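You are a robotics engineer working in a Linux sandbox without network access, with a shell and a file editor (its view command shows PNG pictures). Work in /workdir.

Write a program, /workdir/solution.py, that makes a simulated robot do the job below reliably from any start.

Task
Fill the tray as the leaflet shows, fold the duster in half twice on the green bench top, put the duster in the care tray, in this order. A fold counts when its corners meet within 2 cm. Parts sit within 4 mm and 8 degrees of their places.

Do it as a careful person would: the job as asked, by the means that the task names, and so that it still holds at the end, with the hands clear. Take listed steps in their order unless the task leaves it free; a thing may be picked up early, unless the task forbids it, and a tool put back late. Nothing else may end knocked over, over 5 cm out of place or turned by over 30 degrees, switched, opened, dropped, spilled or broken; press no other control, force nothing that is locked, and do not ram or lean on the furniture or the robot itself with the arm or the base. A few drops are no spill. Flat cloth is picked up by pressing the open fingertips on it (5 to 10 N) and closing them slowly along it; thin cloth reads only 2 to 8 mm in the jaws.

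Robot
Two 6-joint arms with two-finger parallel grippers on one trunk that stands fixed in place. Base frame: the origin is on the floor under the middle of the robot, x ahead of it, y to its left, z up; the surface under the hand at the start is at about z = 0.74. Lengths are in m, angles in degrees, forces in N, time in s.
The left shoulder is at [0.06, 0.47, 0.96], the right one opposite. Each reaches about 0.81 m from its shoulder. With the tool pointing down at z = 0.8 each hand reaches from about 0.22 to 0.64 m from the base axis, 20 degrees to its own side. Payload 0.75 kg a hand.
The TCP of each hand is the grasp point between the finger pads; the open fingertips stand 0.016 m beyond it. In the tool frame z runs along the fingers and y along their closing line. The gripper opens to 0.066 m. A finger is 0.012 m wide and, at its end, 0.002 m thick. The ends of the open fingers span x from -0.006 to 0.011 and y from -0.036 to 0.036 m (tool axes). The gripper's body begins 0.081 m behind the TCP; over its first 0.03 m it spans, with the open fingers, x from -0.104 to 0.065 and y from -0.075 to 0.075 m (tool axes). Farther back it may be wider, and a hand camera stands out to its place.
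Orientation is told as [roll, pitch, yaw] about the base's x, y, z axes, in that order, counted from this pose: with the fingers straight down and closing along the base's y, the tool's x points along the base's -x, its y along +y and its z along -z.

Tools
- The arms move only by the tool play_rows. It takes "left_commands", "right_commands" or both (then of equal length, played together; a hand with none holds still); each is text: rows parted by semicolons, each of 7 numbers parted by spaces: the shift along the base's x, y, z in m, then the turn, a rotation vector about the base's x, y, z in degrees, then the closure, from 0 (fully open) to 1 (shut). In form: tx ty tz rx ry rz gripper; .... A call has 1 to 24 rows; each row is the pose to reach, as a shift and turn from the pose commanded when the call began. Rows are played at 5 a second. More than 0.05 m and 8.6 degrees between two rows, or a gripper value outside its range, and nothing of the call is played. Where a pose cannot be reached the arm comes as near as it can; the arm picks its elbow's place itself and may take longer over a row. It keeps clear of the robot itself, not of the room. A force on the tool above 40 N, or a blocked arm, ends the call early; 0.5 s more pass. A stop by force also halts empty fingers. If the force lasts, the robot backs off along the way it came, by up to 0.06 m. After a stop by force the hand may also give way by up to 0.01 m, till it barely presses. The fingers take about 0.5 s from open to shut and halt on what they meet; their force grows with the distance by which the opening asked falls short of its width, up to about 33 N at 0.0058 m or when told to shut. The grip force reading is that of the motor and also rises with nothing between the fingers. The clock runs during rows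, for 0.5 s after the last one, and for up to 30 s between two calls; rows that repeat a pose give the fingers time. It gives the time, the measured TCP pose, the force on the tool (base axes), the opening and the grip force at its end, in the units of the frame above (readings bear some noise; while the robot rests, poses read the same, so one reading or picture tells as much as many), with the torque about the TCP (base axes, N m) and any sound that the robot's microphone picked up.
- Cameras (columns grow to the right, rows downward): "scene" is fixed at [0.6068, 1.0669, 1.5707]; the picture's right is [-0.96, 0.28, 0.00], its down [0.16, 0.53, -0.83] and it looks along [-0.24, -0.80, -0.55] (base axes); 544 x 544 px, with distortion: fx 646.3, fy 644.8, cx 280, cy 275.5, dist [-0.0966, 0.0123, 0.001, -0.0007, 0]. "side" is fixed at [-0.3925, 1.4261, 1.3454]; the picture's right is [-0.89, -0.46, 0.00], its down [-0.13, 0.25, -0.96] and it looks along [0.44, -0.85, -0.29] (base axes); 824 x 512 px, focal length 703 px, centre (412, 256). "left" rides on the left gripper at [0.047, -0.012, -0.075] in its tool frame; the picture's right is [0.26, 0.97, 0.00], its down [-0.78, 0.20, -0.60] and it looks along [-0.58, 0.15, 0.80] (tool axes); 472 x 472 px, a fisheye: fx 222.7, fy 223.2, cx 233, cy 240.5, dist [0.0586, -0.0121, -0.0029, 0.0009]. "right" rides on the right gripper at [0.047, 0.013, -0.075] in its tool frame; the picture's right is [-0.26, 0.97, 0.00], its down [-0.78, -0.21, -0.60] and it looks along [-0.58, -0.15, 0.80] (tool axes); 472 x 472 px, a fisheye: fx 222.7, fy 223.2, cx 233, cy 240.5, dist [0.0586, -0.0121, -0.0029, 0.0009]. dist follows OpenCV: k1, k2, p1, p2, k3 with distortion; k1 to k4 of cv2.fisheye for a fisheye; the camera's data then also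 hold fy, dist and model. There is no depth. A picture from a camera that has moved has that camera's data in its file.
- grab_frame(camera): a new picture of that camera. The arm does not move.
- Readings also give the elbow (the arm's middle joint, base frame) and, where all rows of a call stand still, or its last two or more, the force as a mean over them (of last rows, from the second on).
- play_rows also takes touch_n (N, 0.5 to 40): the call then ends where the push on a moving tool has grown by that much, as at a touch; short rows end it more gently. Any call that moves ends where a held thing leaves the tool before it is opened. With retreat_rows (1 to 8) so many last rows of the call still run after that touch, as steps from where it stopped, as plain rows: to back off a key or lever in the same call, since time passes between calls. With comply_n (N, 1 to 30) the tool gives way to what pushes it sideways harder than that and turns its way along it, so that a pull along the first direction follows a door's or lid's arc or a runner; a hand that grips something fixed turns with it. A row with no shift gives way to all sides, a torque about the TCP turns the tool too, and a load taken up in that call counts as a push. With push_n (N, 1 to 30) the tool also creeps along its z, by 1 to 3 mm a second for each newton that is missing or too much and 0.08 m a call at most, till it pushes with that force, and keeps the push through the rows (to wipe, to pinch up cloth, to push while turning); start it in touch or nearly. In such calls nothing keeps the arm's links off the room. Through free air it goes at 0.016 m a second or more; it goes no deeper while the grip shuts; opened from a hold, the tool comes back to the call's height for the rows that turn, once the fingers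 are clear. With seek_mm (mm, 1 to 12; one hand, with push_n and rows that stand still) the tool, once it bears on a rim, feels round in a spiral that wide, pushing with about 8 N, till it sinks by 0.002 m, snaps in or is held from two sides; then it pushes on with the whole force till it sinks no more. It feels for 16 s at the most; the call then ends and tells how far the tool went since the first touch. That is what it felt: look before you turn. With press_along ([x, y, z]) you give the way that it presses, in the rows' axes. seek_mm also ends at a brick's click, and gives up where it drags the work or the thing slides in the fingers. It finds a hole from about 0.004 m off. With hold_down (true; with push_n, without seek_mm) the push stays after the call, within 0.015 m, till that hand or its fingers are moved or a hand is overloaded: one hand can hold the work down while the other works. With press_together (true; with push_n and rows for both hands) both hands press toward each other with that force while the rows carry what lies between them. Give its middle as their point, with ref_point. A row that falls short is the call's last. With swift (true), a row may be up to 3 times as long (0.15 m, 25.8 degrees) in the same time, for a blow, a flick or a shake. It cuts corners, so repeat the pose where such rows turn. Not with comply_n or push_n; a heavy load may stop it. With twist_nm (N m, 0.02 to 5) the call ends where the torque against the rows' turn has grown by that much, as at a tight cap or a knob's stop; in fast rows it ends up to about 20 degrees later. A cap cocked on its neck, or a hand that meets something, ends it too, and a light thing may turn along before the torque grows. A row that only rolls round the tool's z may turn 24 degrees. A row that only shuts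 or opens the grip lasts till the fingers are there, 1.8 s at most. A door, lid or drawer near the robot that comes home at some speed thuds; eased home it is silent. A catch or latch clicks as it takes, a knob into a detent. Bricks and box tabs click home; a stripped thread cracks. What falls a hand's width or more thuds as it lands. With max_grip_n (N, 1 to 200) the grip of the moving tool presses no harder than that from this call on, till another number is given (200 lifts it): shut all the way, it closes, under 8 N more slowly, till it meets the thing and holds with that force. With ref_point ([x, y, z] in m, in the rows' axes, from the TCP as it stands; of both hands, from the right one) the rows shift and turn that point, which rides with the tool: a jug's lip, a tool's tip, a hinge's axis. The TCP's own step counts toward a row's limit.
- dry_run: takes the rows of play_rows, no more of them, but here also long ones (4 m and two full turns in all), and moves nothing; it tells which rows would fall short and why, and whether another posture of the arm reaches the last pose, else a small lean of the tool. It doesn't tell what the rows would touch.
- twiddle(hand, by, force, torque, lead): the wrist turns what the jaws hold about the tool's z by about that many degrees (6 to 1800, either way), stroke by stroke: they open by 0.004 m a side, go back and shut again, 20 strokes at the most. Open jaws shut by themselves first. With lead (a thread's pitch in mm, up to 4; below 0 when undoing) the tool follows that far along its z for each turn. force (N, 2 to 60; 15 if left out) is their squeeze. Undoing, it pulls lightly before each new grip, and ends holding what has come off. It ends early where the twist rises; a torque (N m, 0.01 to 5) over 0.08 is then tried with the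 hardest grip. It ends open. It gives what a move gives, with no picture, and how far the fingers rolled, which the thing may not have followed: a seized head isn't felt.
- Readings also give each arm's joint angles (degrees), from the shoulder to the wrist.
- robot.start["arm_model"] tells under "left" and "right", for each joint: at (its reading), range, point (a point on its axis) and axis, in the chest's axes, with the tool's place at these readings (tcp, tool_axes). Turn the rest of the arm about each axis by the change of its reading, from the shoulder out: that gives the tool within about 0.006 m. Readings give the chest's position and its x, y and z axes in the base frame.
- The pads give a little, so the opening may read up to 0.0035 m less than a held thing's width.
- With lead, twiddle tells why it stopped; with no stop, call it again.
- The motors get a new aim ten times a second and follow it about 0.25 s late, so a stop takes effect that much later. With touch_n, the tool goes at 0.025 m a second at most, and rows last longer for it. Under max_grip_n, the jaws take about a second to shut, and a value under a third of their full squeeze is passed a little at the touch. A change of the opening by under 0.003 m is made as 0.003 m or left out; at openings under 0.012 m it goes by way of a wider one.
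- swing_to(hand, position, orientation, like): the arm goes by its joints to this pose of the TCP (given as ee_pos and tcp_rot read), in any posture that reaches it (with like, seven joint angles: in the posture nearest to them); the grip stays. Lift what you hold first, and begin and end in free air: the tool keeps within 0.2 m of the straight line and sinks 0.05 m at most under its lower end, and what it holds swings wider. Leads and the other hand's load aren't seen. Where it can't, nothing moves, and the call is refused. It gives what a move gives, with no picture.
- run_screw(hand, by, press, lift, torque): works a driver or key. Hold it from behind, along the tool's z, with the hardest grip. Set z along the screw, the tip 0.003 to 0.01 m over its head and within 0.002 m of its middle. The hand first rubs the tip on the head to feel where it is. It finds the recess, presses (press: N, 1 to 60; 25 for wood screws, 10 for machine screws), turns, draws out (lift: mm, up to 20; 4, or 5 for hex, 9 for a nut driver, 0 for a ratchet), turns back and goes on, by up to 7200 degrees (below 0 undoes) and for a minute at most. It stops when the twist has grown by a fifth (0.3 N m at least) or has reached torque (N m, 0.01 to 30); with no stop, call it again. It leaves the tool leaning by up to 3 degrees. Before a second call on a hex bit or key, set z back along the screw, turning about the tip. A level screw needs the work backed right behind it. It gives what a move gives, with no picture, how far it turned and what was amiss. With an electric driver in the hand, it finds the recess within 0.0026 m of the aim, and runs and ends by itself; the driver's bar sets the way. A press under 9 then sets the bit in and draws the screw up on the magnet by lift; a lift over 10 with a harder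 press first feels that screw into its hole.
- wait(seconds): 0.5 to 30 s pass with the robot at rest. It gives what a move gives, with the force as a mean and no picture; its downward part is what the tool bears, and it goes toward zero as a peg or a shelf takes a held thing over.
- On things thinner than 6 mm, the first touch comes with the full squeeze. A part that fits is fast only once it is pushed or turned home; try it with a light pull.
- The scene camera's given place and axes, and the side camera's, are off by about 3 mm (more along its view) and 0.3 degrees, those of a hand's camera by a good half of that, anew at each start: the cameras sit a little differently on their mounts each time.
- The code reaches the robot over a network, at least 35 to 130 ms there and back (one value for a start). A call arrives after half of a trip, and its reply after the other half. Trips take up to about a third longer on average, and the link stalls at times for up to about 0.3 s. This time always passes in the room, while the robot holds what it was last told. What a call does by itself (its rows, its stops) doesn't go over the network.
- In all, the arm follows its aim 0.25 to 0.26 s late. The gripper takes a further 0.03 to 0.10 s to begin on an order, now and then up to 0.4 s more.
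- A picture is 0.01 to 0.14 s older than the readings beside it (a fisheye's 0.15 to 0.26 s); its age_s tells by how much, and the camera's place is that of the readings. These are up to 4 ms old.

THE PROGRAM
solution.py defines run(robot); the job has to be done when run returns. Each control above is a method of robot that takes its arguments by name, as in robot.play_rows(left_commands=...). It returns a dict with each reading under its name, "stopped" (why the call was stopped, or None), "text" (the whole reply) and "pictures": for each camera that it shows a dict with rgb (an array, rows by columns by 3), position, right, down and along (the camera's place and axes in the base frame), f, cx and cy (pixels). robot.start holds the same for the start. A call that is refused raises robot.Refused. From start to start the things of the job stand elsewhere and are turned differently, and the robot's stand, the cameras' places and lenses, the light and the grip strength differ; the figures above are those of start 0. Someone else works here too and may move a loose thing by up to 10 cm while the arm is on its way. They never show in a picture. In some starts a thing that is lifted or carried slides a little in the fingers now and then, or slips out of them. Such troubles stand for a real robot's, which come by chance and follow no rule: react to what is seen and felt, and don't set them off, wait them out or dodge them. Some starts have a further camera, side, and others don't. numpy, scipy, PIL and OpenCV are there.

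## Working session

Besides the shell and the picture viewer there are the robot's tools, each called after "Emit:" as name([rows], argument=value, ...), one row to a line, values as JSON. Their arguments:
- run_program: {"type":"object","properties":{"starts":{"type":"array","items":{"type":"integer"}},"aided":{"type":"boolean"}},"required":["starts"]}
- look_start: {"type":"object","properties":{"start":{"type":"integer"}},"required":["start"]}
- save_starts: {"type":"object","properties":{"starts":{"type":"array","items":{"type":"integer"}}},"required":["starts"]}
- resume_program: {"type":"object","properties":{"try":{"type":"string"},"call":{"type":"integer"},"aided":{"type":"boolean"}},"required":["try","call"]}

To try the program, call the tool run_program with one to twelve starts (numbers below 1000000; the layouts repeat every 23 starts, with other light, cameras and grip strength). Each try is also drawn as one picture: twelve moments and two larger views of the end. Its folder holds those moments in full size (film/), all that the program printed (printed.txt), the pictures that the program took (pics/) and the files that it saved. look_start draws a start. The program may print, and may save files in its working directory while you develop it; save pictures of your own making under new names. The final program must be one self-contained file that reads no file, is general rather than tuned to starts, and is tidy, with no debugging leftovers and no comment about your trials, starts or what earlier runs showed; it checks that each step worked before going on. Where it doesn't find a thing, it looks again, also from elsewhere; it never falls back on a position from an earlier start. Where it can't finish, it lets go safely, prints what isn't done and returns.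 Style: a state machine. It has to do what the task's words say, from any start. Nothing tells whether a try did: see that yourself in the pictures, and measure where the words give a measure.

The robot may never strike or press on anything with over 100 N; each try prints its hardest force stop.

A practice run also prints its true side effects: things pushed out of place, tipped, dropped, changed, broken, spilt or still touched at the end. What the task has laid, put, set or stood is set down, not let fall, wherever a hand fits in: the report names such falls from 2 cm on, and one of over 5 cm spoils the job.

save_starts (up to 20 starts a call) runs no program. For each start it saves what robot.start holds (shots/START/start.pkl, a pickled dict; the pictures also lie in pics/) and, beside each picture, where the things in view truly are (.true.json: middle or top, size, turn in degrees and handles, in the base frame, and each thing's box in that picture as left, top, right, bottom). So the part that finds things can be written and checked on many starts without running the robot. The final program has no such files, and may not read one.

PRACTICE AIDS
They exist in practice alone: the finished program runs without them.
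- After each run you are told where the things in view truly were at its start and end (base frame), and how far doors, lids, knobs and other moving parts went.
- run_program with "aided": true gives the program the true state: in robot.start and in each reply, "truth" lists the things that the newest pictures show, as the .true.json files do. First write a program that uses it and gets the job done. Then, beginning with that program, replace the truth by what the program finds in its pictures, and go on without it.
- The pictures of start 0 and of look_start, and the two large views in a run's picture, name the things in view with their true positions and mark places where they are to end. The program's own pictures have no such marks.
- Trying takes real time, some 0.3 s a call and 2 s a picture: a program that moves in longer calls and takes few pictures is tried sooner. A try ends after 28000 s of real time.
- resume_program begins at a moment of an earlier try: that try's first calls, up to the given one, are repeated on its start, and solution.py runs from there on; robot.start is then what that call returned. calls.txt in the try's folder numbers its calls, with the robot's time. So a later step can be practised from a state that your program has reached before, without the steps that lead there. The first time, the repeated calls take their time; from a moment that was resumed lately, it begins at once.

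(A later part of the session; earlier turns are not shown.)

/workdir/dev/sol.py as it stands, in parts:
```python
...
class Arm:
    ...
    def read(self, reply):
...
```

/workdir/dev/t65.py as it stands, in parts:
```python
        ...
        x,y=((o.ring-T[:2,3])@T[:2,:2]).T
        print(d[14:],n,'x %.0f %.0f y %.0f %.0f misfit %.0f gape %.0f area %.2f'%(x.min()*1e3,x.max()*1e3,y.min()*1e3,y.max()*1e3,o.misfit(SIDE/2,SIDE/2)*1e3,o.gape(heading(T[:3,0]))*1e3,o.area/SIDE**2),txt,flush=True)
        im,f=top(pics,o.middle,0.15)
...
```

Emit:
run_program(starts=[112,113,114,115,116,117,118,119,120,121,122,123], aided=true)

```text
start 112: the program ran to its end; ended at 771 s after 443 calls; force stops 0; side effects: care wax on the floor; care oil on the floor; care block on the floor; care stick1 on the floor; care stick2 on the floor; picture: runs/095_start112/film.png
truly, at the start (base frame, m): wax tin middle [0.431, 0.476, 0.755], turned 38.0 degrees; oil bottle middle [0.43, 0.224, 0.782], turned 34.0 degrees; cork sanding block middle [0.569, 0.419, 0.757], turned -74.0 degrees; filler stick middle [0.41, 0.37, 0.766], turned -9.0 degrees; filler stick middle [0.309, 0.377, 0.766], turned -102.0 degrees; duster middle [0.589, 0.255, 0.759], its own corners [[0.56, 0.367, 0.741], [0.597, 0.27, 0.741], [0.678, 0.169, 0.741], [0.547, 0.278, 0.778]], 20% lying open; green bench top top [0.658, 0.0, 0.74], turned -90.0 degrees; care tray top [0.441, -0.325, 0.744], turned -90.0 degrees
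truly, at the end (base frame, m): duster middle [0.442, -0.342, 0.751], its own corners [[0.425, -0.244, 0.745], [0.459, -0.256, 0.745], [0.458, -0.249, 0.747], [0.416, -0.244, 0.745]], 26% lying open; green bench top top [0.658, 0.0, 0.74], turned -90.0 degrees; care tray top [0.441, -0.325, 0.744], turned -90.0 degrees; care tray middle [0.478, -0.325, 0.755], turned -90.0 degrees; leaflet middle [0.804, -0.178, 0.873], turned -104.0 degrees

start 113: the program ran to its end; ended at 927 s after 521 calls; force stops 0; side effects: none; picture: runs/095_start113/film.png
truly, at the start (base frame, m): wax tin middle [0.377, 0.329, 0.755], turned -18.0 degrees; oil bottle middle [0.306, 0.229, 0.782], turned 8.0 degrees; cork sanding block middle [0.41, 0.026, 0.757], turned 159.0 degrees; filler stick middle [0.411, 0.247, 0.766], turned 157.0 degrees; filler stick middle [0.379, 0.405, 0.766], turned 109.0 degrees; duster middle [0.576, 0.243, 0.757], its own corners [[0.524, 0.346, 0.741], [0.565, 0.245, 0.743], [0.688, 0.166, 0.741], [0.503, 0.217, 0.741]], 26% lying open; green bench top top [0.608, -0.05, 0.74], turned -90.0 degrees; care tray top [0.391, -0.375, 0.744], turned -90.0 degrees; care tray middle [0.428, -0.375, 0.755], turned -90.0 degrees
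truly, at the end (base frame, m): wax tin middle [0.484, 0.74, 0.755], turned 5.0 degrees; oil bottle middle [0.3, 0.738, 0.782], turned 52.0 degrees; cork sanding block middle [0.439, 0.719, 0.757], turned -144.0 degrees; filler stick middle [0.401, 0.741, 0.766], turned -169.0 degrees; filler stick middle [0.334, 0.473, 0.748], turned -77.0 degrees; duster middle [0.379, -0.007, 0.747], its own corners [[0.29, 0.045, 0.747], [0.333, 0.061, 0.747], [0.355, 0.083, 0.747], [0.301, 0.047, 0.744]], 28% lying open; green bench top top [0.608, -0.05, 0.74], turned -90.0 degrees; care tray top [0.391, -0.375, 0.744], turned -90.0 degrees; care tray middle [0.428, -0.375, 0.755], turned -90.0 degrees; leaflet middle [0.773, -0.195, 0.873], turned -77.0 degrees

start 114: the program ran to its end; ended at 767 s after 402 calls; force stops 1, the hardest at 40 N; side effects: care block on the floor; care stick2 on the floor; picture: runs/095_start114/film.png
truly, at the start (base frame, m): wax tin middle [0.436, 0.316, 0.755], turned 19.0 degrees; oil bottle middle [0.287, 0.064, 0.782], turned 8.0 degrees; cork sanding block middle [0.291, 0.247, 0.757], turned 170.0 degrees; filler stick middle [0.425, 0.478, 0.766], turned 30.0 degrees; filler stick middle [0.41, 0.041, 0.766], turned 141.0 degrees; duster middle [0.524, 0.214, 0.761], its own corners [[0.518, 0.328, 0.742], [0.524, 0.227, 0.74], [0.595, 0.097, 0.741], [0.488, 0.251, 0.766]], 20% lying open; green bench top top [0.608, -0.05, 0.74], turned -90.0 degrees; care tray top [0.391, -0.375, 0.744], turned -90.0 degrees
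truly, at the end (base frame, m): wax tin middle [0.35, 0.726, 0.755], turned 130.0 degrees; cork sanding block middle [-0.016, 0.353, 0.022], turned 94.0 degrees; filler stick middle [0.425, 0.478, 0.766], turned 29.0 degrees; duster middle [0.359, 0.073, 0.754], its own corners [[0.449, 0.113, 0.744], [0.348, -0.007, 0.741], [0.339, -0.031, 0.787], [0.35, 0.221, 0.758]], 28% lying open; green bench top top [0.608, -0.05, 0.74], turned -90.0 degrees; care tray top [0.391, -0.375, 0.744], turned -90.0 degrees; care tray middle [0.428, -0.375, 0.755], turned -90.0 degrees
truly, parts that move: sample box lid flap turns from 90 (shut) to 0 (open) degrees: 0 at the start, 0 to 0 on the way, 0 at the end; sample box lid turns from 90 (shut) to 0 (open) degrees: 0 at the start, 0 to 0 on the way, 0 at the end; sample box left lid wing turns from 90 (shut) to 0 (open) degrees: 0 at the start, 0 to 0 on the way, 0 at the end; sample box right lid wing turns from 90 (shut) to 0 (open) degrees: 0 at the start, 0 to 0 on the way, 0 at the end

start 115: the program ran to its end; ended at 777 s after 443 calls; force stops 0; side effects: care stick2 on the floor; picture: runs/095_start115/film.png
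truly, at the start (base frame, m): wax tin middle [0.338, 0.373, 0.755], turned -179.0 degrees; oil bottle middle [0.436, 0.051, 0.782], turned -117.0 degrees; cork sanding block middle [0.385, 0.289, 0.757], turned -34.0 degrees; filler stick middle [0.327, 0.159, 0.766], turned 64.0 degrees; filler stick middle [0.399, 0.103, 0.766], turned 143.0 degrees; duster middle [0.587, 0.19, 0.762], its own corners [[0.561, 0.305, 0.745], [0.565, 0.2, 0.741], [0.689, 0.135, 0.741], [0.544, 0.22, 0.779]], 20% lying open; green bench top top [0.608, -0.05, 0.74], turned -90.0 degrees; care tray top [0.391, -0.375, 0.744], turned -90.0 degrees; care tray middle [0.428, -0.375, 0.755], turned -90.0 degrees
truly, at the end (base frame, m): wax tin middle [0.442, 0.706, 0.766], turned -15.0 degrees; oil bottle middle [0.359, 0.785, 0.757], turned -65.0 degrees; cork sanding block middle [0.304, 0.745, 0.757], turned 30.0 degrees; filler stick middle [0.4, 0.745, 0.766], turned 118.0 degrees; duster middle [0.404, -0.39, 0.75], its own corners [[0.352, -0.305, 0.747], [0.372, -0.313, 0.751], [0.457, -0.292, 0.745], [0.42, -0.283, 0.745]], 29% lying open; green bench top top [0.608, -0.05, 0.74], turned -90.0 degrees; care tray top [0.391, -0.375, 0.744], turned -90.0 degrees; care tray middle [0.428, -0.375, 0.755], turned -90.0 degrees; leaflet middle [0.753, -0.193, 0.873], turned -91.0 degrees

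start 116: the program ran to its end; ended at 733 s after 393 calls; force stops 2, the hardest at 47 N; side effects: care wax on the floor; care oil on the floor; care stick2 on the floor; picture: runs/095_start116/film.png
truly, at the start (base frame, m): wax tin middle [0.414, 0.282, 0.755], turned -114.0 degrees; oil bottle middle [0.363, 0.443, 0.782], turned -55.0 degrees; cork sanding block middle [0.503, 0.485, 0.757], turned -30.0 degrees; filler stick middle [0.333, 0.108, 0.766], turned -157.0 degrees; filler stick middle [0.389, 0.151, 0.766], turned -7.0 degrees; duster middle [0.577, 0.214, 0.761], its own corners [[0.538, 0.324, 0.742], [0.554, 0.225, 0.741], [0.692, 0.144, 0.742], [0.52, 0.237, 0.756]], 20% lying open; green bench top top [0.658, 0.0, 0.74], turned -90.0 degrees; care tray top [0.441, -0.325, 0.744], turned -90.0 degrees
truly, at the end (base frame, m): cork sanding block middle [0.44, 0.755, 0.757], turned -32.0 degrees; filler stick middle [0.507, 0.173, 0.748], turned -133.0 degrees; duster middle [0.417, -0.013, 0.742], its own corners [[0.547, -0.176, 0.742], [0.567, 0.111, 0.741], [0.28, 0.146, 0.741], [0.276, -0.133, 0.741]], 92% lying open; green bench top top [0.658, 0.0, 0.74], turned -90.0 degrees; care tray top [0.441, -0.325, 0.744], turned -90.0 degrees; care tray middle [0.478, -0.325, 0.755], turned -90.0 degrees

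start 117: the program ran to its end; ended at 795 s after 417 calls; force stops 1, the hardest at 40 N; side effects: none; picture: runs/095_start117/film.png
truly, at the start (base frame, m): wax tin middle [0.373, 0.181, 0.755], turned -125.0 degrees; oil bottle middle [0.438, 0.374, 0.782], turned 150.0 degrees; cork sanding block middle [0.313, 0.087, 0.757], turned -139.0 degrees; filler stick middle [0.493, 0.36, 0.766], turned 43.0 degrees; filler stick middle [0.366, 0.28, 0.766], turned -172.0 degrees; duster middle [0.561, 0.244, 0.756], its own corners [[0.537, 0.363, 0.743], [0.53, 0.267, 0.744], [0.646, 0.152, 0.741], [0.54, 0.263, 0.787]], 20% lying open; green bench top top [0.608, -0.05, 0.74], turned -90.0 degrees; care tray top [0.391, -0.375, 0.744], turned -90.0 degrees
truly, at the end (base frame, m): wax tin middle [0.299, 0.751, 0.839], turned -45.0 degrees; cork sanding block middle [0.448, 0.747, 0.757], turned -79.0 degrees; filler stick middle [0.408, 0.749, 0.766], turned 56.0 degrees; filler stick middle [0.352, 0.744, 0.766], turned -139.0 degrees; duster middle [0.398, -0.386, 0.75], its own corners [[0.398, -0.28, 0.747], [0.427, -0.286, 0.747], [0.384, -0.308, 0.753], [0.373, -0.293, 0.747]], 25% lying open; green bench top top [0.608, -0.05, 0.74], turned -90.0 degrees; care tray top [0.391, -0.375, 0.744], turned -90.0 degrees; care tray middle [0.428, -0.375, 0.755], turned -90.0 degrees
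truly, parts that move: sample box lid flap turns from 90 (shut) to 0 (open) degrees: 0 at the start, 0 to 0 on the way, 0 at the end; sample box lid turns from 90 (shut) to 0 (open) degrees: 0 at the start, 0 to 0 on the way, 0 at the end; sample box left lid wing turns from 90 (shut) to 0 (open) degrees: 0 at the start, 0 to 0 on the way, 0 at the end

start 118: the program ran to its end; ended at 729 s after 376 calls; force stops 0; side effects: care block on the floor; picture: runs/095_start118/film.png
truly, at the start (base frame, m): wax tin middle [0.296, 0.396, 0.755], turned 66.0 degrees; oil bottle middle [0.49, 0.391, 0.782], turned -102.0 degrees; cork sanding block middle [0.368, 0.136, 0.757], turned -20.0 degrees; filler stick middle [0.406, 0.19, 0.766], turned 169.0 degrees; filler stick middle [0.396, 0.076, 0.766], turned 174.0 degrees; duster middle [0.544, 0.205, 0.757], its own corners [[0.521, 0.317, 0.741], [0.547, 0.227, 0.74], [0.617, 0.09, 0.741], [0.493, 0.219, 0.773]], 20% lying open; green bench top top [0.608, -0.05, 0.74], turned -90.0 degrees; care tray top [0.391, -0.375, 0.744], turned -90.0 degrees
truly, at the end (base frame, m): wax tin middle [0.498, 0.743, 0.755], turned 84.0 degrees; oil bottle middle [0.303, 0.755, 0.782], turned -92.0 degrees; cork sanding block middle [0.329, 0.595, 0.021], turned -129.0 degrees; filler stick middle [0.396, 0.748, 0.766], turned -151.0 degrees; filler stick middle [0.353, 0.743, 0.766], turned -136.0 degrees; duster middle [0.407, -0.39, 0.753], its own corners [[0.401, -0.286, 0.745], [0.419, -0.299, 0.752], [0.389, -0.3, 0.747], [0.398, -0.346, 0.754]], 25% lying open; green bench top top [0.608, -0.05, 0.74], turned -90.0 degrees; care tray top [0.391, -0.375, 0.744], turned -90.0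 degrees; care tray middle [0.428, -0.375, 0.755], turned -90.0 degrees; leaflet middle [0.731, -0.292, 0.873], turned -88.0 degrees

start 119: the program crashed; ended at 127 s after 70 calls; force stops 0; side effects: none; picture: runs/095_start119/film.png
truly, at the start (base frame, m): wax tin middle [0.386, 0.322, 0.755], turned -41.0 degrees; oil bottle middle [0.387, 0.011, 0.782], turned 104.0 degrees; cork sanding block middle [0.316, 0.17, 0.757], turned -63.0 degrees; filler stick middle [0.448, 0.451, 0.766], turned 147.0 degrees; filler stick middle [0.272, 0.304, 0.766], turned 88.0 degrees; duster middle [0.539, 0.231, 0.758], its own corners [[0.528, 0.348, 0.741], [0.541, 0.251, 0.74], [0.626, 0.13, 0.741], [0.491, 0.247, 0.762]], 20% lying open; green bench top top [0.608, -0.05, 0.74], turned -90.0 degrees; care tray top [0.391, -0.375, 0.744], turned -90.0 degrees; care tray middle [0.428, -0.375, 0.755], turned -90.0 degrees
truly, at the end (base frame, m): wax tin middle [0.49, 0.756, 0.755], turned -17.0 degrees; oil bottle middle [0.291, 0.749, 0.782], turned 158.0 degrees; cork sanding block middle [0.44, 0.749, 0.757], turned -13.0 degrees; filler stick middle [0.831, 0.32, 0.748], turned 158.0 degrees; filler stick middle [0.346, 0.298, 0.748], turned 29.0 degrees; duster middle [0.539, 0.231, 0.758], its own corners [[0.528, 0.348, 0.741], [0.541, 0.251, 0.74], [0.626, 0.13, 0.741], [0.491, 0.247, 0.762]], 20% lying open; green bench top top [0.608, -0.05, 0.74], turned -90.0 degrees; care tray top [0.391, -0.375, 0.744], turned -90.0 degrees; care tray middle [0.428, -0.375, 0.755], turned -90.0 degrees
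Traceback (most recent call last):
  File "/workdir/dev/e46.py", line 72, in run
    job=prepare(robot); spies(job); job.handlers[State.SURVEY](); clear(job); f=job.folding; b=job.body; f.find_front(); save(job)
                                                                                                         ~~~~~~~~~~~~^^
  File "/workdir/dev/sol.py", line 1896, in find_front
    self.body.go({arm: [raised(arm.pose, 0.15), (tool(at((x, 0.17 * side), 0.2), -yaw * side), FULL_OPEN)] for arm, side in self.both()}, rest=2)
    ~~~~~~~~~~~~^^^^^^^^^^^^^^^^^^^^^^^^^^^^^^^^^^^^^^^^^^^^^^^^^^^^^^^^^^^^^^^^^^^^^^^^^^^^^^^^^^^^^^^^^^^^^^^^^^^^^^^^^^^^^^^^^^^^^^^^^^^^^^^^^
  File "/workdir/dev/sol.py", line 856, in go
    raise Setback(stop)
sol.Setback: left hand out of reach, approached as far as the arm can: row 2 (row 2: joint 4, 6 at its end (1 is at the shoulder); short by 0.04 m and 3.0 degrees)

start 120: the program ran to its end; ended at 800 s after 420 calls; force stops 0; side effects: none; picture: runs/095_start120/film.png
truly, at the start (base frame, m): wax tin middle [0.328, 0.086, 0.755], turned -137.0 degrees; oil bottle middle [0.344, 0.163, 0.782], turned -65.0 degrees; cork sanding block middle [0.467, 0.436, 0.757], turned -168.0 degrees; filler stick middle [0.378, 0.436, 0.766], turned -162.0 degrees; filler stick middle [0.29, 0.248, 0.766], turned 22.0 degrees; duster middle [0.551, 0.197, 0.758], its own corners [[0.481, 0.305, 0.747], [0.525, 0.213, 0.741], [0.676, 0.129, 0.741], [0.496, 0.192, 0.764]], 21% lying open; green bench top top [0.608, -0.05, 0.74], turned -90.0 degrees; care tray top [0.391, -0.375, 0.744], turned -90.0 degrees; leaflet middle [0.735, -0.151, 0.873], turned -87.0 degrees; care tray middle [0.428, -0.375, 0.755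], turned -90.0 degrees
truly, at the end (base frame, m): wax tin middle [0.489, 0.748, 0.755], turned -81.0 degrees; oil bottle middle [0.298, 0.747, 0.782], turned -18.0 degrees; cork sanding block middle [0.464, 0.453, 0.757], turned -168.0 degrees; filler stick middle [0.391, 0.748, 0.766], turned -156.0 degrees; filler stick middle [0.344, 0.748, 0.766], turned 65.0 degrees; duster middle [0.363, -0.007, 0.749], its own corners [[0.445, 0.043, 0.755], [0.395, 0.067, 0.752], [0.354, 0.086, 0.741], [0.451, 0.027, 0.752]], 24% lying open; green bench top top [0.608, -0.05, 0.74], turned -90.0 degrees; care tray top [0.391, -0.375, 0.744], turned -90.0 degrees; care tray middle [0.428, -0.375, 0.755], turned -90.0 degrees; leaflet middle [0.735, -0.151, 0.873], turned -87.0 degrees

start 121: the program ran to its end; ended at 761 s after 446 calls; force stops 0; side effects: care oil on the floor; picture: runs/095_start121/film.png
truly, at the start (base frame, m): wax tin middle [0.418, 0.379, 0.755], turned -168.0 degrees; oil bottle middle [0.374, 0.233, 0.782], turned -178.0 degrees; cork sanding block middle [0.435, 0.025, 0.757], turned -112.0 degrees; filler stick middle [0.338, 0.16, 0.766], turned 67.0 degrees; filler stick middle [0.353, 0.394, 0.766], turned 33.0 degrees; duster middle [0.563, 0.243, 0.76], its own corners [[0.524, 0.363, 0.741], [0.524, 0.259, 0.746], [0.654, 0.138, 0.741], [0.562, 0.267, 0.788]], 19% lying open; green bench top top [0.608, -0.05, 0.74], turned -90.0 degrees; care tray top [0.391, -0.375, 0.744], turned -90.0 degrees
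truly, at the end (base frame, m): wax tin middle [0.272, 0.749, 0.755], turned -117.0 degrees; cork sanding block middle [0.442, 0.753, 0.757], turned -62.0 degrees; filler stick middle [0.392, 0.749, 0.766], turned 112.0 degrees; filler stick middle [0.341, 0.747, 0.766], turned 44.0 degrees; duster middle [0.403, -0.001, 0.744], its own corners [[0.259, 0.143, 0.741], [0.296, -0.075, 0.743], [0.482, -0.139, 0.741], [0.538, 0.122, 0.747]], 80% lying open; green bench top top [0.608, -0.05, 0.74], turned -90.0 degrees; care tray top [0.391, -0.375, 0.744], turned -90.0 degrees; care tray middle [0.428, -0.375, 0.755], turned -90.0 degrees
truly, parts that move: sample box lid flap turns from 90 (shut) to 0 (open) degrees: 0 at the start, 0 to 0 on the way, 0 at the end; sample box right lid wing turns from 90 (shut) to 0 (open) degrees: 0 at the start, 0 to 0 on the way, 0 at the end; sample box lid turns from 90 (shut) to 0 (open) degrees: 0 at the start, 0 to 0 on the way, 0 at the end; sample box left lid wing turns from 90 (shut) to 0 (open) degrees: 0 at the start, 0 to 0 on the way, 0 at the end

start 122: the program ran to its end; ended at 754 s after 414 calls; force stops 0; side effects: care wax on the floor; care oil on the floor; care block on the floor; care stick1 on the floor; care stick2 on the floor; picture: runs/095_start122/film.png
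truly, at the start (base frame, m): wax tin middle [0.321, 0.379, 0.755], turned -40.0 degrees; oil bottle middle [0.317, 0.475, 0.782], turned -38.0 degrees; cork sanding block middle [0.346, 0.302, 0.757], turned 180.0 degrees; filler stick middle [0.378, 0.506, 0.766], turned -61.0 degrees; filler stick middle [0.585, 0.406, 0.766], turned 0.0 degrees; duster middle [0.524, 0.259, 0.76], its own corners [[0.491, 0.359, 0.741], [0.506, 0.265, 0.741], [0.615, 0.162, 0.741], [0.488, 0.264, 0.786]], 20% lying open; green bench top top [0.608, 0.05, 0.74], turned -90.0 degrees; care tray top [0.391, -0.275, 0.744], turned -90.0 degrees; care tray middle [0.428, -0.275, 0.755], turned -90.0 degrees
truly, at the end (base frame, m): duster middle [0.384, 0.025, 0.743], its own corners [[0.232, 0.16, 0.745], [0.515, 0.173, 0.745], [0.463, -0.037, 0.741], [0.249, -0.074, 0.741]], 83% lying open; green bench top top [0.608, 0.05, 0.74], turned -90.0 degrees; care tray top [0.391, -0.275, 0.744], turned -90.0 degrees; care tray middle [0.428, -0.275, 0.755], turned -90.0 degrees

start 123: the program ran to its end; ended at 894 s after 479 calls; force stops 0; side effects: none; picture: runs/095_start123/film.png
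truly, at the start (base frame, m): wax tin middle [0.311, 0.105, 0.755], turned 176.0 degrees; oil bottle middle [0.317, 0.309, 0.782], turned 171.0 degrees; cork sanding block middle [0.535, 0.404, 0.757], turned 59.0 degrees; filler stick middle [0.416, 0.418, 0.766], turned -156.0 degrees; filler stick middle [0.309, 0.226, 0.766], turned 70.0 degrees; duster middle [0.547, 0.244, 0.758], its own corners [[0.522, 0.369, 0.744], [0.528, 0.26, 0.741], [0.632, 0.158, 0.741], [0.54, 0.262, 0.786]], 20% lying open; green bench top top [0.608, -0.05, 0.74], turned -90.0 degrees; care tray top [0.391, -0.375, 0.744], turned -90.0 degrees
truly, at the end (base frame, m): wax tin middle [0.488, 0.749, 0.768], turned -123.0 degrees; oil bottle middle [0.292, 0.75, 0.782], turned -156.0 degrees; cork sanding block middle [0.442, 0.76, 0.757], turned 67.0 degrees; filler stick middle [0.392, 0.751, 0.766], turned -146.0 degrees; filler stick middle [0.346, 0.749, 0.766], turned 114.0 degrees; duster middle [0.406, -0.395, 0.749], its own corners [[0.393, -0.299, 0.76], [0.386, -0.327, 0.747], [0.452, -0.302, 0.745], [0.432, -0.292, 0.751]], 28% lying open; green bench top top [0.608, -0.05, 0.74], turned -90.0 degrees; care tray top [0.391, -0.375, 0.744], turned -90.0 degrees; care tray middle [0.428, -0.375, 0.755], turned -90.0 degrees; leaflet middle [0.721, -0.164, 0.873], turned -86.0 degrees
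truly, parts that move: sample box lid flap turns from 90 (shut) to 0 (open) degrees: 0 at the start, 0 to 0 on the way, 0 at the end; sample box right lid wing turns from 90 (shut) to 0 (open) degrees: 0 at the start, 0 to 0 on the way, 0 at the end; sample box lid turns from 90 (shut) to 0 (open) degrees: 0 at the start, 0 to 0 on the way, 0 at the end; sample box left lid wing turns from 90 (shut) to 0 (open) degrees: 0 at the start, 0 to 0 on the way, 0 at the end
```

```bash
cd /workdir; for d in runs/095_start*; do echo "== $d"; grep -E "RESULT|TROUBLE|SETBACK| STOW$| SLIDE$|confirm|Error" $d/log.txt | cut -c1-170; done
```

```text
== runs/095_start112
243 432 SLIDE
287 516   RESULT FIRST gape 27 fit 15 top 31 gap 32 (  3   3  1) ( 22  -1  1) ( -3  -1  3) (-10  -4  1)
300 535   RESULT held gap 30 (  3   3  0) ( 20   1  0) ( -3  -3  1) ( -9  -6  0)
303 538   RESULT pushed [14.1989  6.0655 -0.0183] gap 27 (  3   4  0) ( 18   0  0) ( -3  -2  1) ( -9  -5  0)
308 543   RESULT PUSH gape 27 fit 10 top 27 gap 31 (  3   3  1) ( 20   1  1) ( -3  -1  5) (-10  -7  1)
319 558   RESULT held gap 30 (  3   2  0) ( 19   2  0) ( -3  -2  1) ( -9  -8  0)
322 561   RESULT pushed [14.218   7.7198 -0.1339] gap 27 (  2   2  0) ( 17   1  0) ( -2  -1  1) ( -8  -7  0)
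327 566   RESULT PUSH gape 27 fit 9 top 27 gap 31 (  3   2  1) ( 20   2  1) ( -3  -0  6) ( -9  -8  1)
345 604   RESULT dangling gap 39 ( 10  -0 46) ( 19  15 60) (-10   0 56) ( -9 -10 50)
351 616   RESULT DANGLE gape 29 fit 30 top 40 gap 42 (  2   4  1) ( 24  11  1) ( -6  -5  7) (  2 -25  0)
369 649   RESULT dangling gap 48 (  3  -9 56) ( 25  17 69) ( -3   9 68) (-13 -13 67)
371 655   RESULT shaken gap 49 (  3  -9 57) ( 26  20 72) ( -2   7 69) (-13 -10 71)
377 666   RESULT SHAKE gape 43 fit 21 top 45 gap 45 ( -8  -3  1) ( 33   5  1) (  8  13  6) (-10  -8  1)
391 687   RESULT held gap 49 ( -6  -4  0) ( 35   6  1) (  6  10  3) (-11  -9  1)
394 690   RESULT pushed [18.8304 10.5675 -0.4248] gap 34 ( -8  -2  0) ( 20   2  1) (  7  12  1) (-13  -6  1)
399 694   RESULT PUSH gape 39 fit 31 top 37 gap 46 ( -8  -4  1) ( 29  11  1) (  5  14  2) (-12 -10  1)
402 696 SLIDE
414 719 STOW
443 770    confirm INSPECT GAPS 10:36 20:33 21:7 30:9 31:45 32:42
== runs/095_start113
410 744 SLIDE
453 821   RESULT FIRST gape 29 fit 27 top 26 gap 23 ( -8  -2  7) ( 12   2  4) (  8   6  3) ( -9  -7  2)
462 836   RESULT held gap 22 ( -8  -2  0) ( 11   2  4) (  8   6  0) ( -8  -7  0)
466 840   RESULT pushed [11.2926  7.6371 -0.1166] gap 21 ( -8  -1  0) ( 10   1  5) (  8   6  0) ( -8  -6  0)
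471 845   RESULT PUSH gape 24 fit 24 top 28 gap 23 ( -9  -1  7) ( 11   2  5) (  9   3  4) (-10  -7  2)
478 857   RESULT held gap 22 ( -8  -2  0) ( 10   2  4) (  8   5  1) (-10  -7  0)
481 859   RESULT pushed [12.1058  5.7992 -0.3872] gap 22 ( -9  -1  0) (  9   1  6) (  9   5  1) (-10  -6  0)
486 864   RESULT PUSH gape 23 fit 23 top 29 gap 23 ( -9  -1  7) ( 11   1  5) (  9   4  3) (-10  -7  2)
497 882   RESULT IRON gape 23 fit 23 top 27 gap 23 ( -8  -1  6) ( 10   2  5) (  8   3  3) (-11  -8  2)
515 915   RESULT dangling gap 62 (-13  -8 53) (  0   7 73) ( 32  33 58) (  0 -10 49)
521 927   RESULT DANGLE gape 50 fit 57 top 30 gap 75 (-25 -14  7) ( 15  10  7) ( 32  35  7) (-15 -10  4)
== runs/095_start114
223 401 SLIDE
269 508   RESULT FIRST gape 14 fit 12 top 28 gap 8 ( -1  -4  1) (  1   2  1) (  4   2  2) ( -2  -2  2)
288 543   RESULT dangling gap 37 (  6  -2 62) ( 17   2 60) ( -6   6 89) ( -8  -3 79)
294 554   RESULT DANGLE gape 42 fit 16 top 35 gap 32 (  1   0  9) (  8  10  1) ( -1  -0  9) ( -8 -16  8)
312 587   RESULT dangling gap 63 (  5  -0 62) ( 32  21 76) ( -5   0 88) (-21 -13 79)
314 592   RESULT shaken gap 68 (  5  -0 57) ( 37  18 72) ( -5   0 84) (-22 -16 74)
320 604   RESULT SHAKE gape 46 fit 42 top 36 gap 67 ( -5   7  4) ( 30  27  4) (  5  -7  3) ( -9 -27  8)
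323 606 SLIDE
336 629 STOW
365 684    confirm UNPACK GAPS 10:38 20:22 21:35 30:33 31:61 32:27
== runs/095_start115
284 504 SLIDE
327 588   RESULT FIRST gape 40 fit 18 top 18 gap 29 (-10 -12  1) ( -2  -7  5) (  7  11  1) (  2   7  3)
335 602   RESULT held gap 30 ( -9 -14  0) ( -1  -7  2) (  7  11  1) (  1   7  2)
338 605   RESULT pushed [ 9.4909 15.4629 -0.0432] gap 29 (-11 -13  0) ( -2  -7  3) (  7  10  1) (  2   7  2)
343 610   RESULT PUSH gape 35 fit 21 top 13 gap 25 (-12  -7  1) ( -2  -8  5) (  6  10  1) (  2   7  1)
350 621   RESULT held gap 25 (-10  -9  0) ( -2  -7  3) (  6  10  1) (  2   7  1)
353 624   RESULT pushed [12.5603  8.0657 -0.0051] gap 25 (-10  -7  0) ( -2  -7  3) (  8  10  1) (  2   7  0)
358 629   RESULT PUSH gape 32 fit 20 top 14 gap 24 (-11  -7  1) ( -1  -8  5) (  7   8  1) (  1   6  1)
369 648   RESULT IRON gape 33 fit 20 top 13 gap 23 (-10  -7  1) ( -1  -7  5) (  7  10  1) (  1   6  1)
388 685   RESULT dangling gap 74 (-34  -7 63) (-30   7 83) ( 39   5 54) ( 29   0 52)
390 691   RESULT shaken gap 94 (-33  -0 47) (-37  12 70) ( 51   2 40) ( 33  -2 35)
396 702   RESULT SHAKE gape 45 fit 29 top 30 gap 84 (-45  -6  1) (-24  -1  6) ( 29  33  1) ( 24   1  1)
399 704 SLIDE
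413 730 STOW
443 776    confirm UNPACK GAPS 10:22 21:88 30:71 31:57 32:38
== runs/095_start116
167 324 SLIDE
185 357 SLIDE
230 443   RESULT FIRST gape 32 fit 21 top 28 gap 19 ( -3   1  6) (  5  -1  1) (  2   7  1) (-12  -6  1)
237 456   RESULT held gap 21 ( -2   0  1) (  4  -0  0) (  1   8  0) (-14  -6  0)
240 458   RESULT pushed [12.4688  6.8723 -0.0053] gap 22 ( -1   1  5) (  1  -1  0) (  0   8  1) (-16  -7  0)
245 464   RESULT PUSH gape 27 fit 20 top 24 gap 18 ( -3   3  3) (  4  -3  1) (  2   6  1) (-13  -4  1)
252 476   RESULT held gap 20 ( -2   2  1) (  3  -2  0) (  1   6  0) (-15  -6  0)
255 479   RESULT pushed [13.0326  4.4372 -0.1752] gap 21 ( -2   2  3) (  2  -2  0) (  1   6  0) (-16  -6  0)
260 484   RESULT PUSH gape 24 fit 20 top 23 gap 18 ( -3   1  3) (  3  -5  1) (  2   4  1) (-14  -3  1)
279 521   RESULT dangling gap 37 (-21  -2 68) (  9   1 51) (  8   1 45) ( -7  -9 52)
285 532   RESULT DANGLE gape 19 fit 47 top 46 gap 26 ( -6  -9 13) (  1  -5  2) (  2  13  5) ( -1   5 11)
305 565   RESULT dangling gap 75 (-25 -13 74) ( 25  13 54) ( 26  17 41) (-39 -18 51)
307 571   RESULT shaken gap 68 (-23 -13 76) ( 23  13 59) ( 24  19 45) (-36 -12 56)
313 582   RESULT SHAKE gape 35 fit 62 top 44 gap 100 (-23 -27  3) ( 34  21  1) ( 26  48  1) (-48 -19  4)
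== runs/095_start117
264 519 SLIDE
303 592   RESULT FIRST gape 12 fit 10 top 36 gap 6 (  2   3  2) (  1  -0  1) ( -3  -1  4) ( -1   0  2)
323 625   RESULT dangling gap 23 (  4  -1 74) (  8   0 65) ( -6   9 82) ( -4  -5 80)
329 637   RESULT DANGLE gape 37 fit 9 top 34 gap 39 (  3   7  2) (  3  13  2) (-13  -7  1) ( -3 -26  1)
347 672   RESULT dangling gap 38 (  8  -5 76) ( 19  10 80) ( -8   5 83) (-10 -14 85)
349 677   RESULT shaken gap 41 (  8  -6 70) ( 22  15 75) ( -8   6 78) ( -9 -12 80)
355 694   RESULT SHAKE gape 64 fit 27 top 36 gap 46 (  0   0  1) ( 22  25  2) ( -0  -0  4) ( -8  -9  1)
364 707   RESULT held gap 46 ( -1  -2  0) ( 19  25  2) (  1   2  1) ( -9 -11  0)
367 710   RESULT pushed [17.7218 10.5187 -0.0837] gap 39 ( -3  -1  0) ( 14  19  4) (  3   1  1) (-10 -10  0)
372 715   RESULT PUSH gape 55 fit 24 top 41 gap 40 ( -3  -0  1) ( 19  18  2) (  3   0  2) (-10  -9  1)
375 717 SLIDE
387 740 STOW
417 795    confirm INSPECT GAPS 10:30 20:32 21:49 30:28 31:54 32:20
== runs/095_start118
264 488 SLIDE
285 525 SLIDE
331 650   RESULT FIRST gape 24 fit 32 top 35 gap 76 (-22   2  1) (  3   4  5) ( -3  -4  4) ( 41 -39  9)
334 651 SLIDE
348 676 STOW
376 729    confirm INSPECT GAPS 10:23 20:19 21:30 30:61 31:52 32:47
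== runs/095_start119
== runs/095_start120
282 539 SLIDE
328 638   RESULT FIRST gape 15 fit 12 top 26 gap 16 (  0   4  1) ( -0  -4  5) (  0  -6  6) (  9   6  1)
347 676   RESULT dangling gap 55 ( 12   5 51) (-12  -5 77) (-24 -19 86) ( 14   7 56)
353 688   RESULT DANGLE gape 7 fit 31 top 48 gap 94 ( 35  15 26) (-30  -4 10) (-54  -6  3) ( 31   4 10)
356 690 SLIDE
370 717 SLIDE
384 743 STOW
389 753 SETBACK the duster no longer lies as it did
389 753 TROUBLE tate,job.handlers[state]()
396 762 STOW
401 772 SETBACK the duster no longer lies as it did
401 772 TROUBLE tate,job.handlers[state]()
408 781 STOW
413 791 SETBACK the duster no longer lies as it did
413 791 TROUBLE tate,job.handlers[state]()
== runs/095_start121
202 336 SLIDE
246 417   RESULT FIRST gape 33 fit 20 top 18 gap 26 (-12 -16  1) (  6   4  1) ( -2   1  4) (  2  -1  1)
254 429   RESULT held gap 24 (-11 -16  0) (  5   3  1) ( -2   1  4) (  2  -1  1)
257 432   RESULT pushed [13.1874 17.0824  0.0664] gap 21 (-12 -11  0) (  4   3  1) ( -2   1  3) (  2  -1  1)
262 436   RESULT PUSH gape 31 fit 19 top 20 gap 23 (-14  -9  1) (  5   3  1) ( -2   1  6) (  2  -1  2)
271 450   RESULT held gap 21 (-12 -10  0) (  5   3  1) ( -2   1  4) (  2  -1  1)
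274 452   RESULT pushed [14.0817  8.2906 -0.1532] gap 21 (-11  -8  0) (  6   3  1) ( -1   1  4) (  1  -1  1)
279 457   RESULT PUSH gape 27 fit 20 top 19 gap 21 (-13  -8  1) (  5   2  1) ( -1   1  5) (  1  -1  1)
293 482   RESULT IRON gape 29 fit 22 top 16 gap 20 (-12  -8  1) (  5   2  1) ( -1   1  5) (  1  -1  2)
312 514   RESULT dangling gap 72 ( -2  -6 54) ( 17   3 51) (-35  49 66) (  3  -1 59)
318 525   RESULT DANGLE gape 39 fit 11 top 28 gap 69 (-14 -13  1) (  5   4  5) ( 46  21  1) ( -5  -4  1)
321 527 SLIDE
334 550 STOW
364 601    confirm INSPECT GAPS 10:34 20:85 21:54 30:13 31:22 32:73
== runs/095_start122
190 344 SLIDE
232 424   RESULT FIRST gape 53 fit 28 top 34 gap 40 (  6   6  2) (-20 -16  1) ( -6  -6  2) (  8  13  1)
238 433   RESULT held gap 41 (  5   7  2) (-19 -18  0) ( -5  -7  2) (  6  15  1)
241 436   RESULT pushed [23.5058 15.6076  0.2224] gap 28 (  5   7  2) (-13 -14  0) ( -3  -7  2) (  3   9  1)
246 441   RESULT PUSH gape 42 fit 24 top 25 gap 33 (  7   8  2) (-16 -16  1) ( -5  -8  4) (  5   8  1)
252 450   RESULT held gap 33 (  6   9  2) (-14 -18  0) ( -4  -9  5) (  4   9  1)
255 453   RESULT pushed [21.3158 14.4344  0.2305] gap 26 (  5   7  1) (-13 -13  0) ( -3  -6  1) (  3   6  1)
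260 458   RESULT PUSH gape 40 fit 22 top 25 gap 29 (  7   7  2) (-14 -13  1) ( -5  -7  4) (  5   7  1)
278 492   RESULT dangling gap 44 (  5   3 32) ( -5  -3 53) (-19  -0 67) (  7  -0 31)
284 504   RESULT DANGLE gape 22 fit 46 top 39 gap 57 (  3  12  3) ( -3 -10  5) (-18 -40  9) (  3  10  1)
302 538   RESULT dangling gap 81 ( 22   1  1) (-21 -20 33) (-32   2 61) ( 26   1  7)
304 543   RESULT shaken gap 74 ( 20   4  7) (-19 -29 39) (-36  -4 55) ( 23   3 13)
310 555   RESULT SHAKE gape 58 fit 78 top 37 gap 121 ( 17  40  4) (-22 -29  5) (-42 -65  9) ( 28  32  1)
== runs/095_start123
329 618 SLIDE
371 700   RESULT FIRST gape 38 fit 25 top 29 gap 40 (  4   9 15) ( -9 -26  1) ( 18   0  1) ( -4  -0  4)
380 715   RESULT held gap 35 (  2  12  9) ( -6 -22  1) ( 17   2  0) ( -2  -2  0)
383 718   RESULT pushed [12.9503 29.2755 -0.0391] gap 46 (  4  17  9) ( -8 -26  1) ( 15  -7  0) ( -5   7  0)
388 723   RESULT PUSH gape 19 fit 16 top 24 gap 43 (  3  17 15) ( -6 -23  1) ( 15  -5  1) ( -5   6  4)
400 744   RESULT IRON gape 17 fit 18 top 23 gap 43 (  3  16 15) ( -6 -24  1) ( 15  -5  1) ( -5   6  4)
419 780   RESULT dangling gap 51 (-17  -9 64) (-17  -8 95) ( 20  15 75) ( 17   8 61)
421 785   RESULT shaken gap 49 (-15  -9 65) (-16  -9 96) ( 17  15 75) ( 15   8 63)
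427 802   RESULT SHAKE gape 69 fit 43 top 22 gap 62 (-18 -18 13) (  2 -38  2) ( 24  20  1) (  7  14  9)
430 804 SLIDE
447 832 STOW
479 893    confirm UNPACK GAPS 10:32 20:61 21:71 30:41 31:58 32:23
```

```bash
cd /workdir; cat > dev/t78.py <<'E'
import glob,re
for d in sorted(glob.glob('/workdir/runs/0[5-9]*')):
    try: L=open(d+'/log.txt').read().split('\n')
    except: continue
    for i,l in enumerate(L):
        if l.endswith(' STOW'):
            prev=[x for x in L[:i] if 'GAPS' in x]; seg=L[i:i+22]
            P=[x for x in seg if ' pinch ' in x]; E=[x for x in seg if ' confirm ' in x]
            mx=lambda s:max([int(v) for v in re.findall(r':(\d+)',s.split('GAPS')[-1])] or [0])
            if prev and E: print(d[14:],l.split()[0],'pre',mx(prev[-1]),'pinch',P and (P[0].split()[4],mx(P[0])),'end',mx(E[0]),E[0].split()[3])
E
python dev/t78.py; grep -n "def stow" -A22 dev/p7*.py dev/p8*.py | cut -c1-200 | head -120
```

```text
057_start2 40 pre 30 pinch ('3.0', 33) end 43 GAPS
085_start37 559 pre 42 pinch ('2.7', 43) end 41 UNPACK
085_start38 565 pre 38 pinch ('5.2', 37) end 45 UNPACK
085_start40 567 pre 43 pinch ('2.6', 43) end 37 UNPACK
085_start42 549 pre 95 pinch ('2.6', 93) end 96 UNPACK
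085_start44 549 pre 38 pinch ('2.3', 39) end 41 UNPACK
085_start46 564 pre 48 pinch ('2.3', 50) end 53 UNPACK
085_start47 563 pre 47 pinch ('2.3', 45) end 53 UNPACK
094_start103 928 pre 15 pinch ('3.1', 15) end 22 UNPACK
094_start104 1180 pre 11 pinch ('8.1', 10) end 17 UNPACK
094_start105 873 pre 24 pinch ('3.1', 24) end 21 UNPACK
094_start106 496 pre 6 pinch ('2.3', 4) end 7 UNPACK
094_start106 1116 pre 20 pinch ('2.7', 21) end 20 UNPACK
094_start108 888 pre 12 pinch ('6.5', 13) end 19 UNPACK
094_start111 782 pre 16 pinch ('3.1', 18) end 23 INSPECT
095_start112 414 pre 46 pinch ('2.6', 44) end 45 INSPECT
095_start114 336 pre 66 pinch ('3.0', 65) end 61 UNPACK
095_start115 413 pre 96 pinch ('2.7', 99) end 88 UNPACK
095_start117 387 pre 42 pinch ('3.5', 44) end 54 INSPECT
095_start118 348 pre 76 pinch ('2.7', 74) end 61 INSPECT
095_start121 334 pre 79 pinch ('2.5', 79) end 85 INSPECT
095_start123 447 pre 62 pinch ('3.7', 62) end 71 UNPACK
dev/p80.py:156:between('s5_cloth','    def review(','    def stow(','''    def review(self):
dev/p80.py-157-        """Looks whether the last fold is good, and what comes next."""
dev/p80.py-158-        outline, self.reviews = self.look(), self.reviews + 1
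dev/p80.py-159-        misfit = outline.misfit(SIDE / self.folds, SIDE / 2)
dev/p80.py-160-        if misfit > 0.06:
dev/p80.py-161-            return State.SPREAD
dev/p80.py-162-        if self.reviews > 5 or (self.folds == 1 and misfit > (0.0135 if self.reviews == 1 else 0.022)):
dev/p80.py-163-            return State.PEEL
dev/p80.py-164-        if self.folds == 2:
dev/p80.py-165-            corner, step, breadth = outline.stack(self.facing)
dev/p80.py-166-            self.plan = corner, step
dev/p80.py-167-            return State.PEEL if breadth > 0.16 or dist(step, 0) > 0.04 else State.TIDY if dist(step, 0) > 0.009 else State.STOW
dev/p80.py-168-        start, end = outline.side(self.facing)
dev/p80.py-169-        self.facing = heading(end - start) - 90
dev/p80.py-170-        self.plan = np.clip(wrap(-90 - self.facing), -105, 105)
dev/p80.py-171-        return State.SLIDE if abs(self.plan) > 18 or dist(outline.middle, self.place) > 0.06 else State.FOLD
dev/p80.py-172-
dev/p80.py-173-    def tidy(self):
dev/p80.py-174-        """Pushes a corner that stands out of the folded duster back to the others."""
dev/p80.py-175-        corner, step = self.plan
dev/p80.py-176-        self.body.park(self.right)
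dev/p80.py-177-        spot = corner + 0.003 * along(self.facing) + 0.007 * along(self.facing - 90)
dev/p80.py-178-        self.hands.nudge(self.left, over(spot, self.facing - 90, 10), step)
--
dev/p85.py:120:    def stow(self):
dev/p85.py-121-        """Takes the folded duster by its closed corner, which ties all layers, and draws it into the tray."""
dev/p85.py-122-        body, site, arm = self.body, self.site, self.right
dev/p85.py-123-        body.park(self.left)
dev/p85.py-124-        site.view_tray()
dev/p85.py-125-        corner = self.outline.side(self.facing)[0]
dev/p85.py-126-        inward = unit(self.outline.middle - corner)
dev/p85.py-127-        yaw = heading(inward) - 90
dev/p85.py-128-        body.travel(arm, over(corner + 0.028 * inward + UP * 0.14, yaw, 10))
dev/p85.py-129-        close = Outline([body.picture(arm)])
dev/p85.py-130-        if not close.found or np.linalg.norm(close.ring - corner[:2], axis=1).min() > 0.02 or dist(close.middle, self.outline.middle) > 0.03:
dev/p85.py-131-            raise Setback("the duster no longer lies as it did")
dev/p85.py-132-        self.take({arm: over(corner + 0.028 * inward, yaw, 15)}, 0.05)
dev/p85.py-133-        course = [(-0.088, 0.205, 0.075), (-0.088, 0.145, 0.075), (-0.058, 0.075, 0.06), (-0.026, 0.002, 0.04), (-0.003, -0.048, 0.02), (0.007, -0.063, 0.008)]
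dev/p85.py-134-        self.stowed = True
dev/p85.py-135-        self.hands.carry({arm: [over(fingertips(arm) + UP * 0.035, yaw, 15)] + [site.tray.frame @ over(spot, 35, 15) for spot in course]}, step=0.018)
dev/p85.py-136-        self.hands.release([arm], 0.03)
dev/p85.py-137-        return State.CONFIRM
dev/p85.py-138-
dev/p85.py-139-    def confirm(self):
dev/p85.py-140-        """Looks whether the duster lies in the tray, still folded."""
dev/p85.py-141-        site = self.site
dev/p85.py-142-        self.body.park(self.left)grep: dev/p7*.py: No such file or directory
```

```bash
cd /workdir/dev; sed -i 's/o.gape(heading(T\[:3,0\]))/o.gape(-45)/' t65.py; python t65.py 095
```

```text
095_start112 443 x -142 75 y -116 79 misfit 23 gape 55 area 0.28 INSPECT GAPS 10:36 20:33 21:7 30:9 31:45 32:42
095_start114 365 x -124 79 y -122 80 misfit 27 gape 49 area 0.29 UNPACK GAPS 10:38 20:22 21:35 30:33 31:61 32:27
095_start115 443 x -123 84 y -111 90 misfit 67 gape 52 area 0.32 UNPACK GAPS 10:22 21:88 30:71 31:57 32:38
095_start117 417 x -109 77 y -106 92 misfit 20 gape 39 area 0.25 INSPECT GAPS 10:30 20:32 21:49 30:28 31:54 32:20
095_start118 376 x -114 83 y -117 87 misfit 19 gape 30 area 0.27 INSPECT GAPS 10:23 20:19 21:30 30:61 31:52 32:47
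095_start121 364 x -139 64 y -104 97 misfit 26 gape 47 area 0.28 INSPECT GAPS 10:34 20:85 21:54 30:13 31:22 32:73
095_start123 479 x -130 83 y -121 81 misfit 48 gape 47 area 0.30 UNPACK GAPS 10:32 20:61 21:71 30:41 31:58 32:23
```

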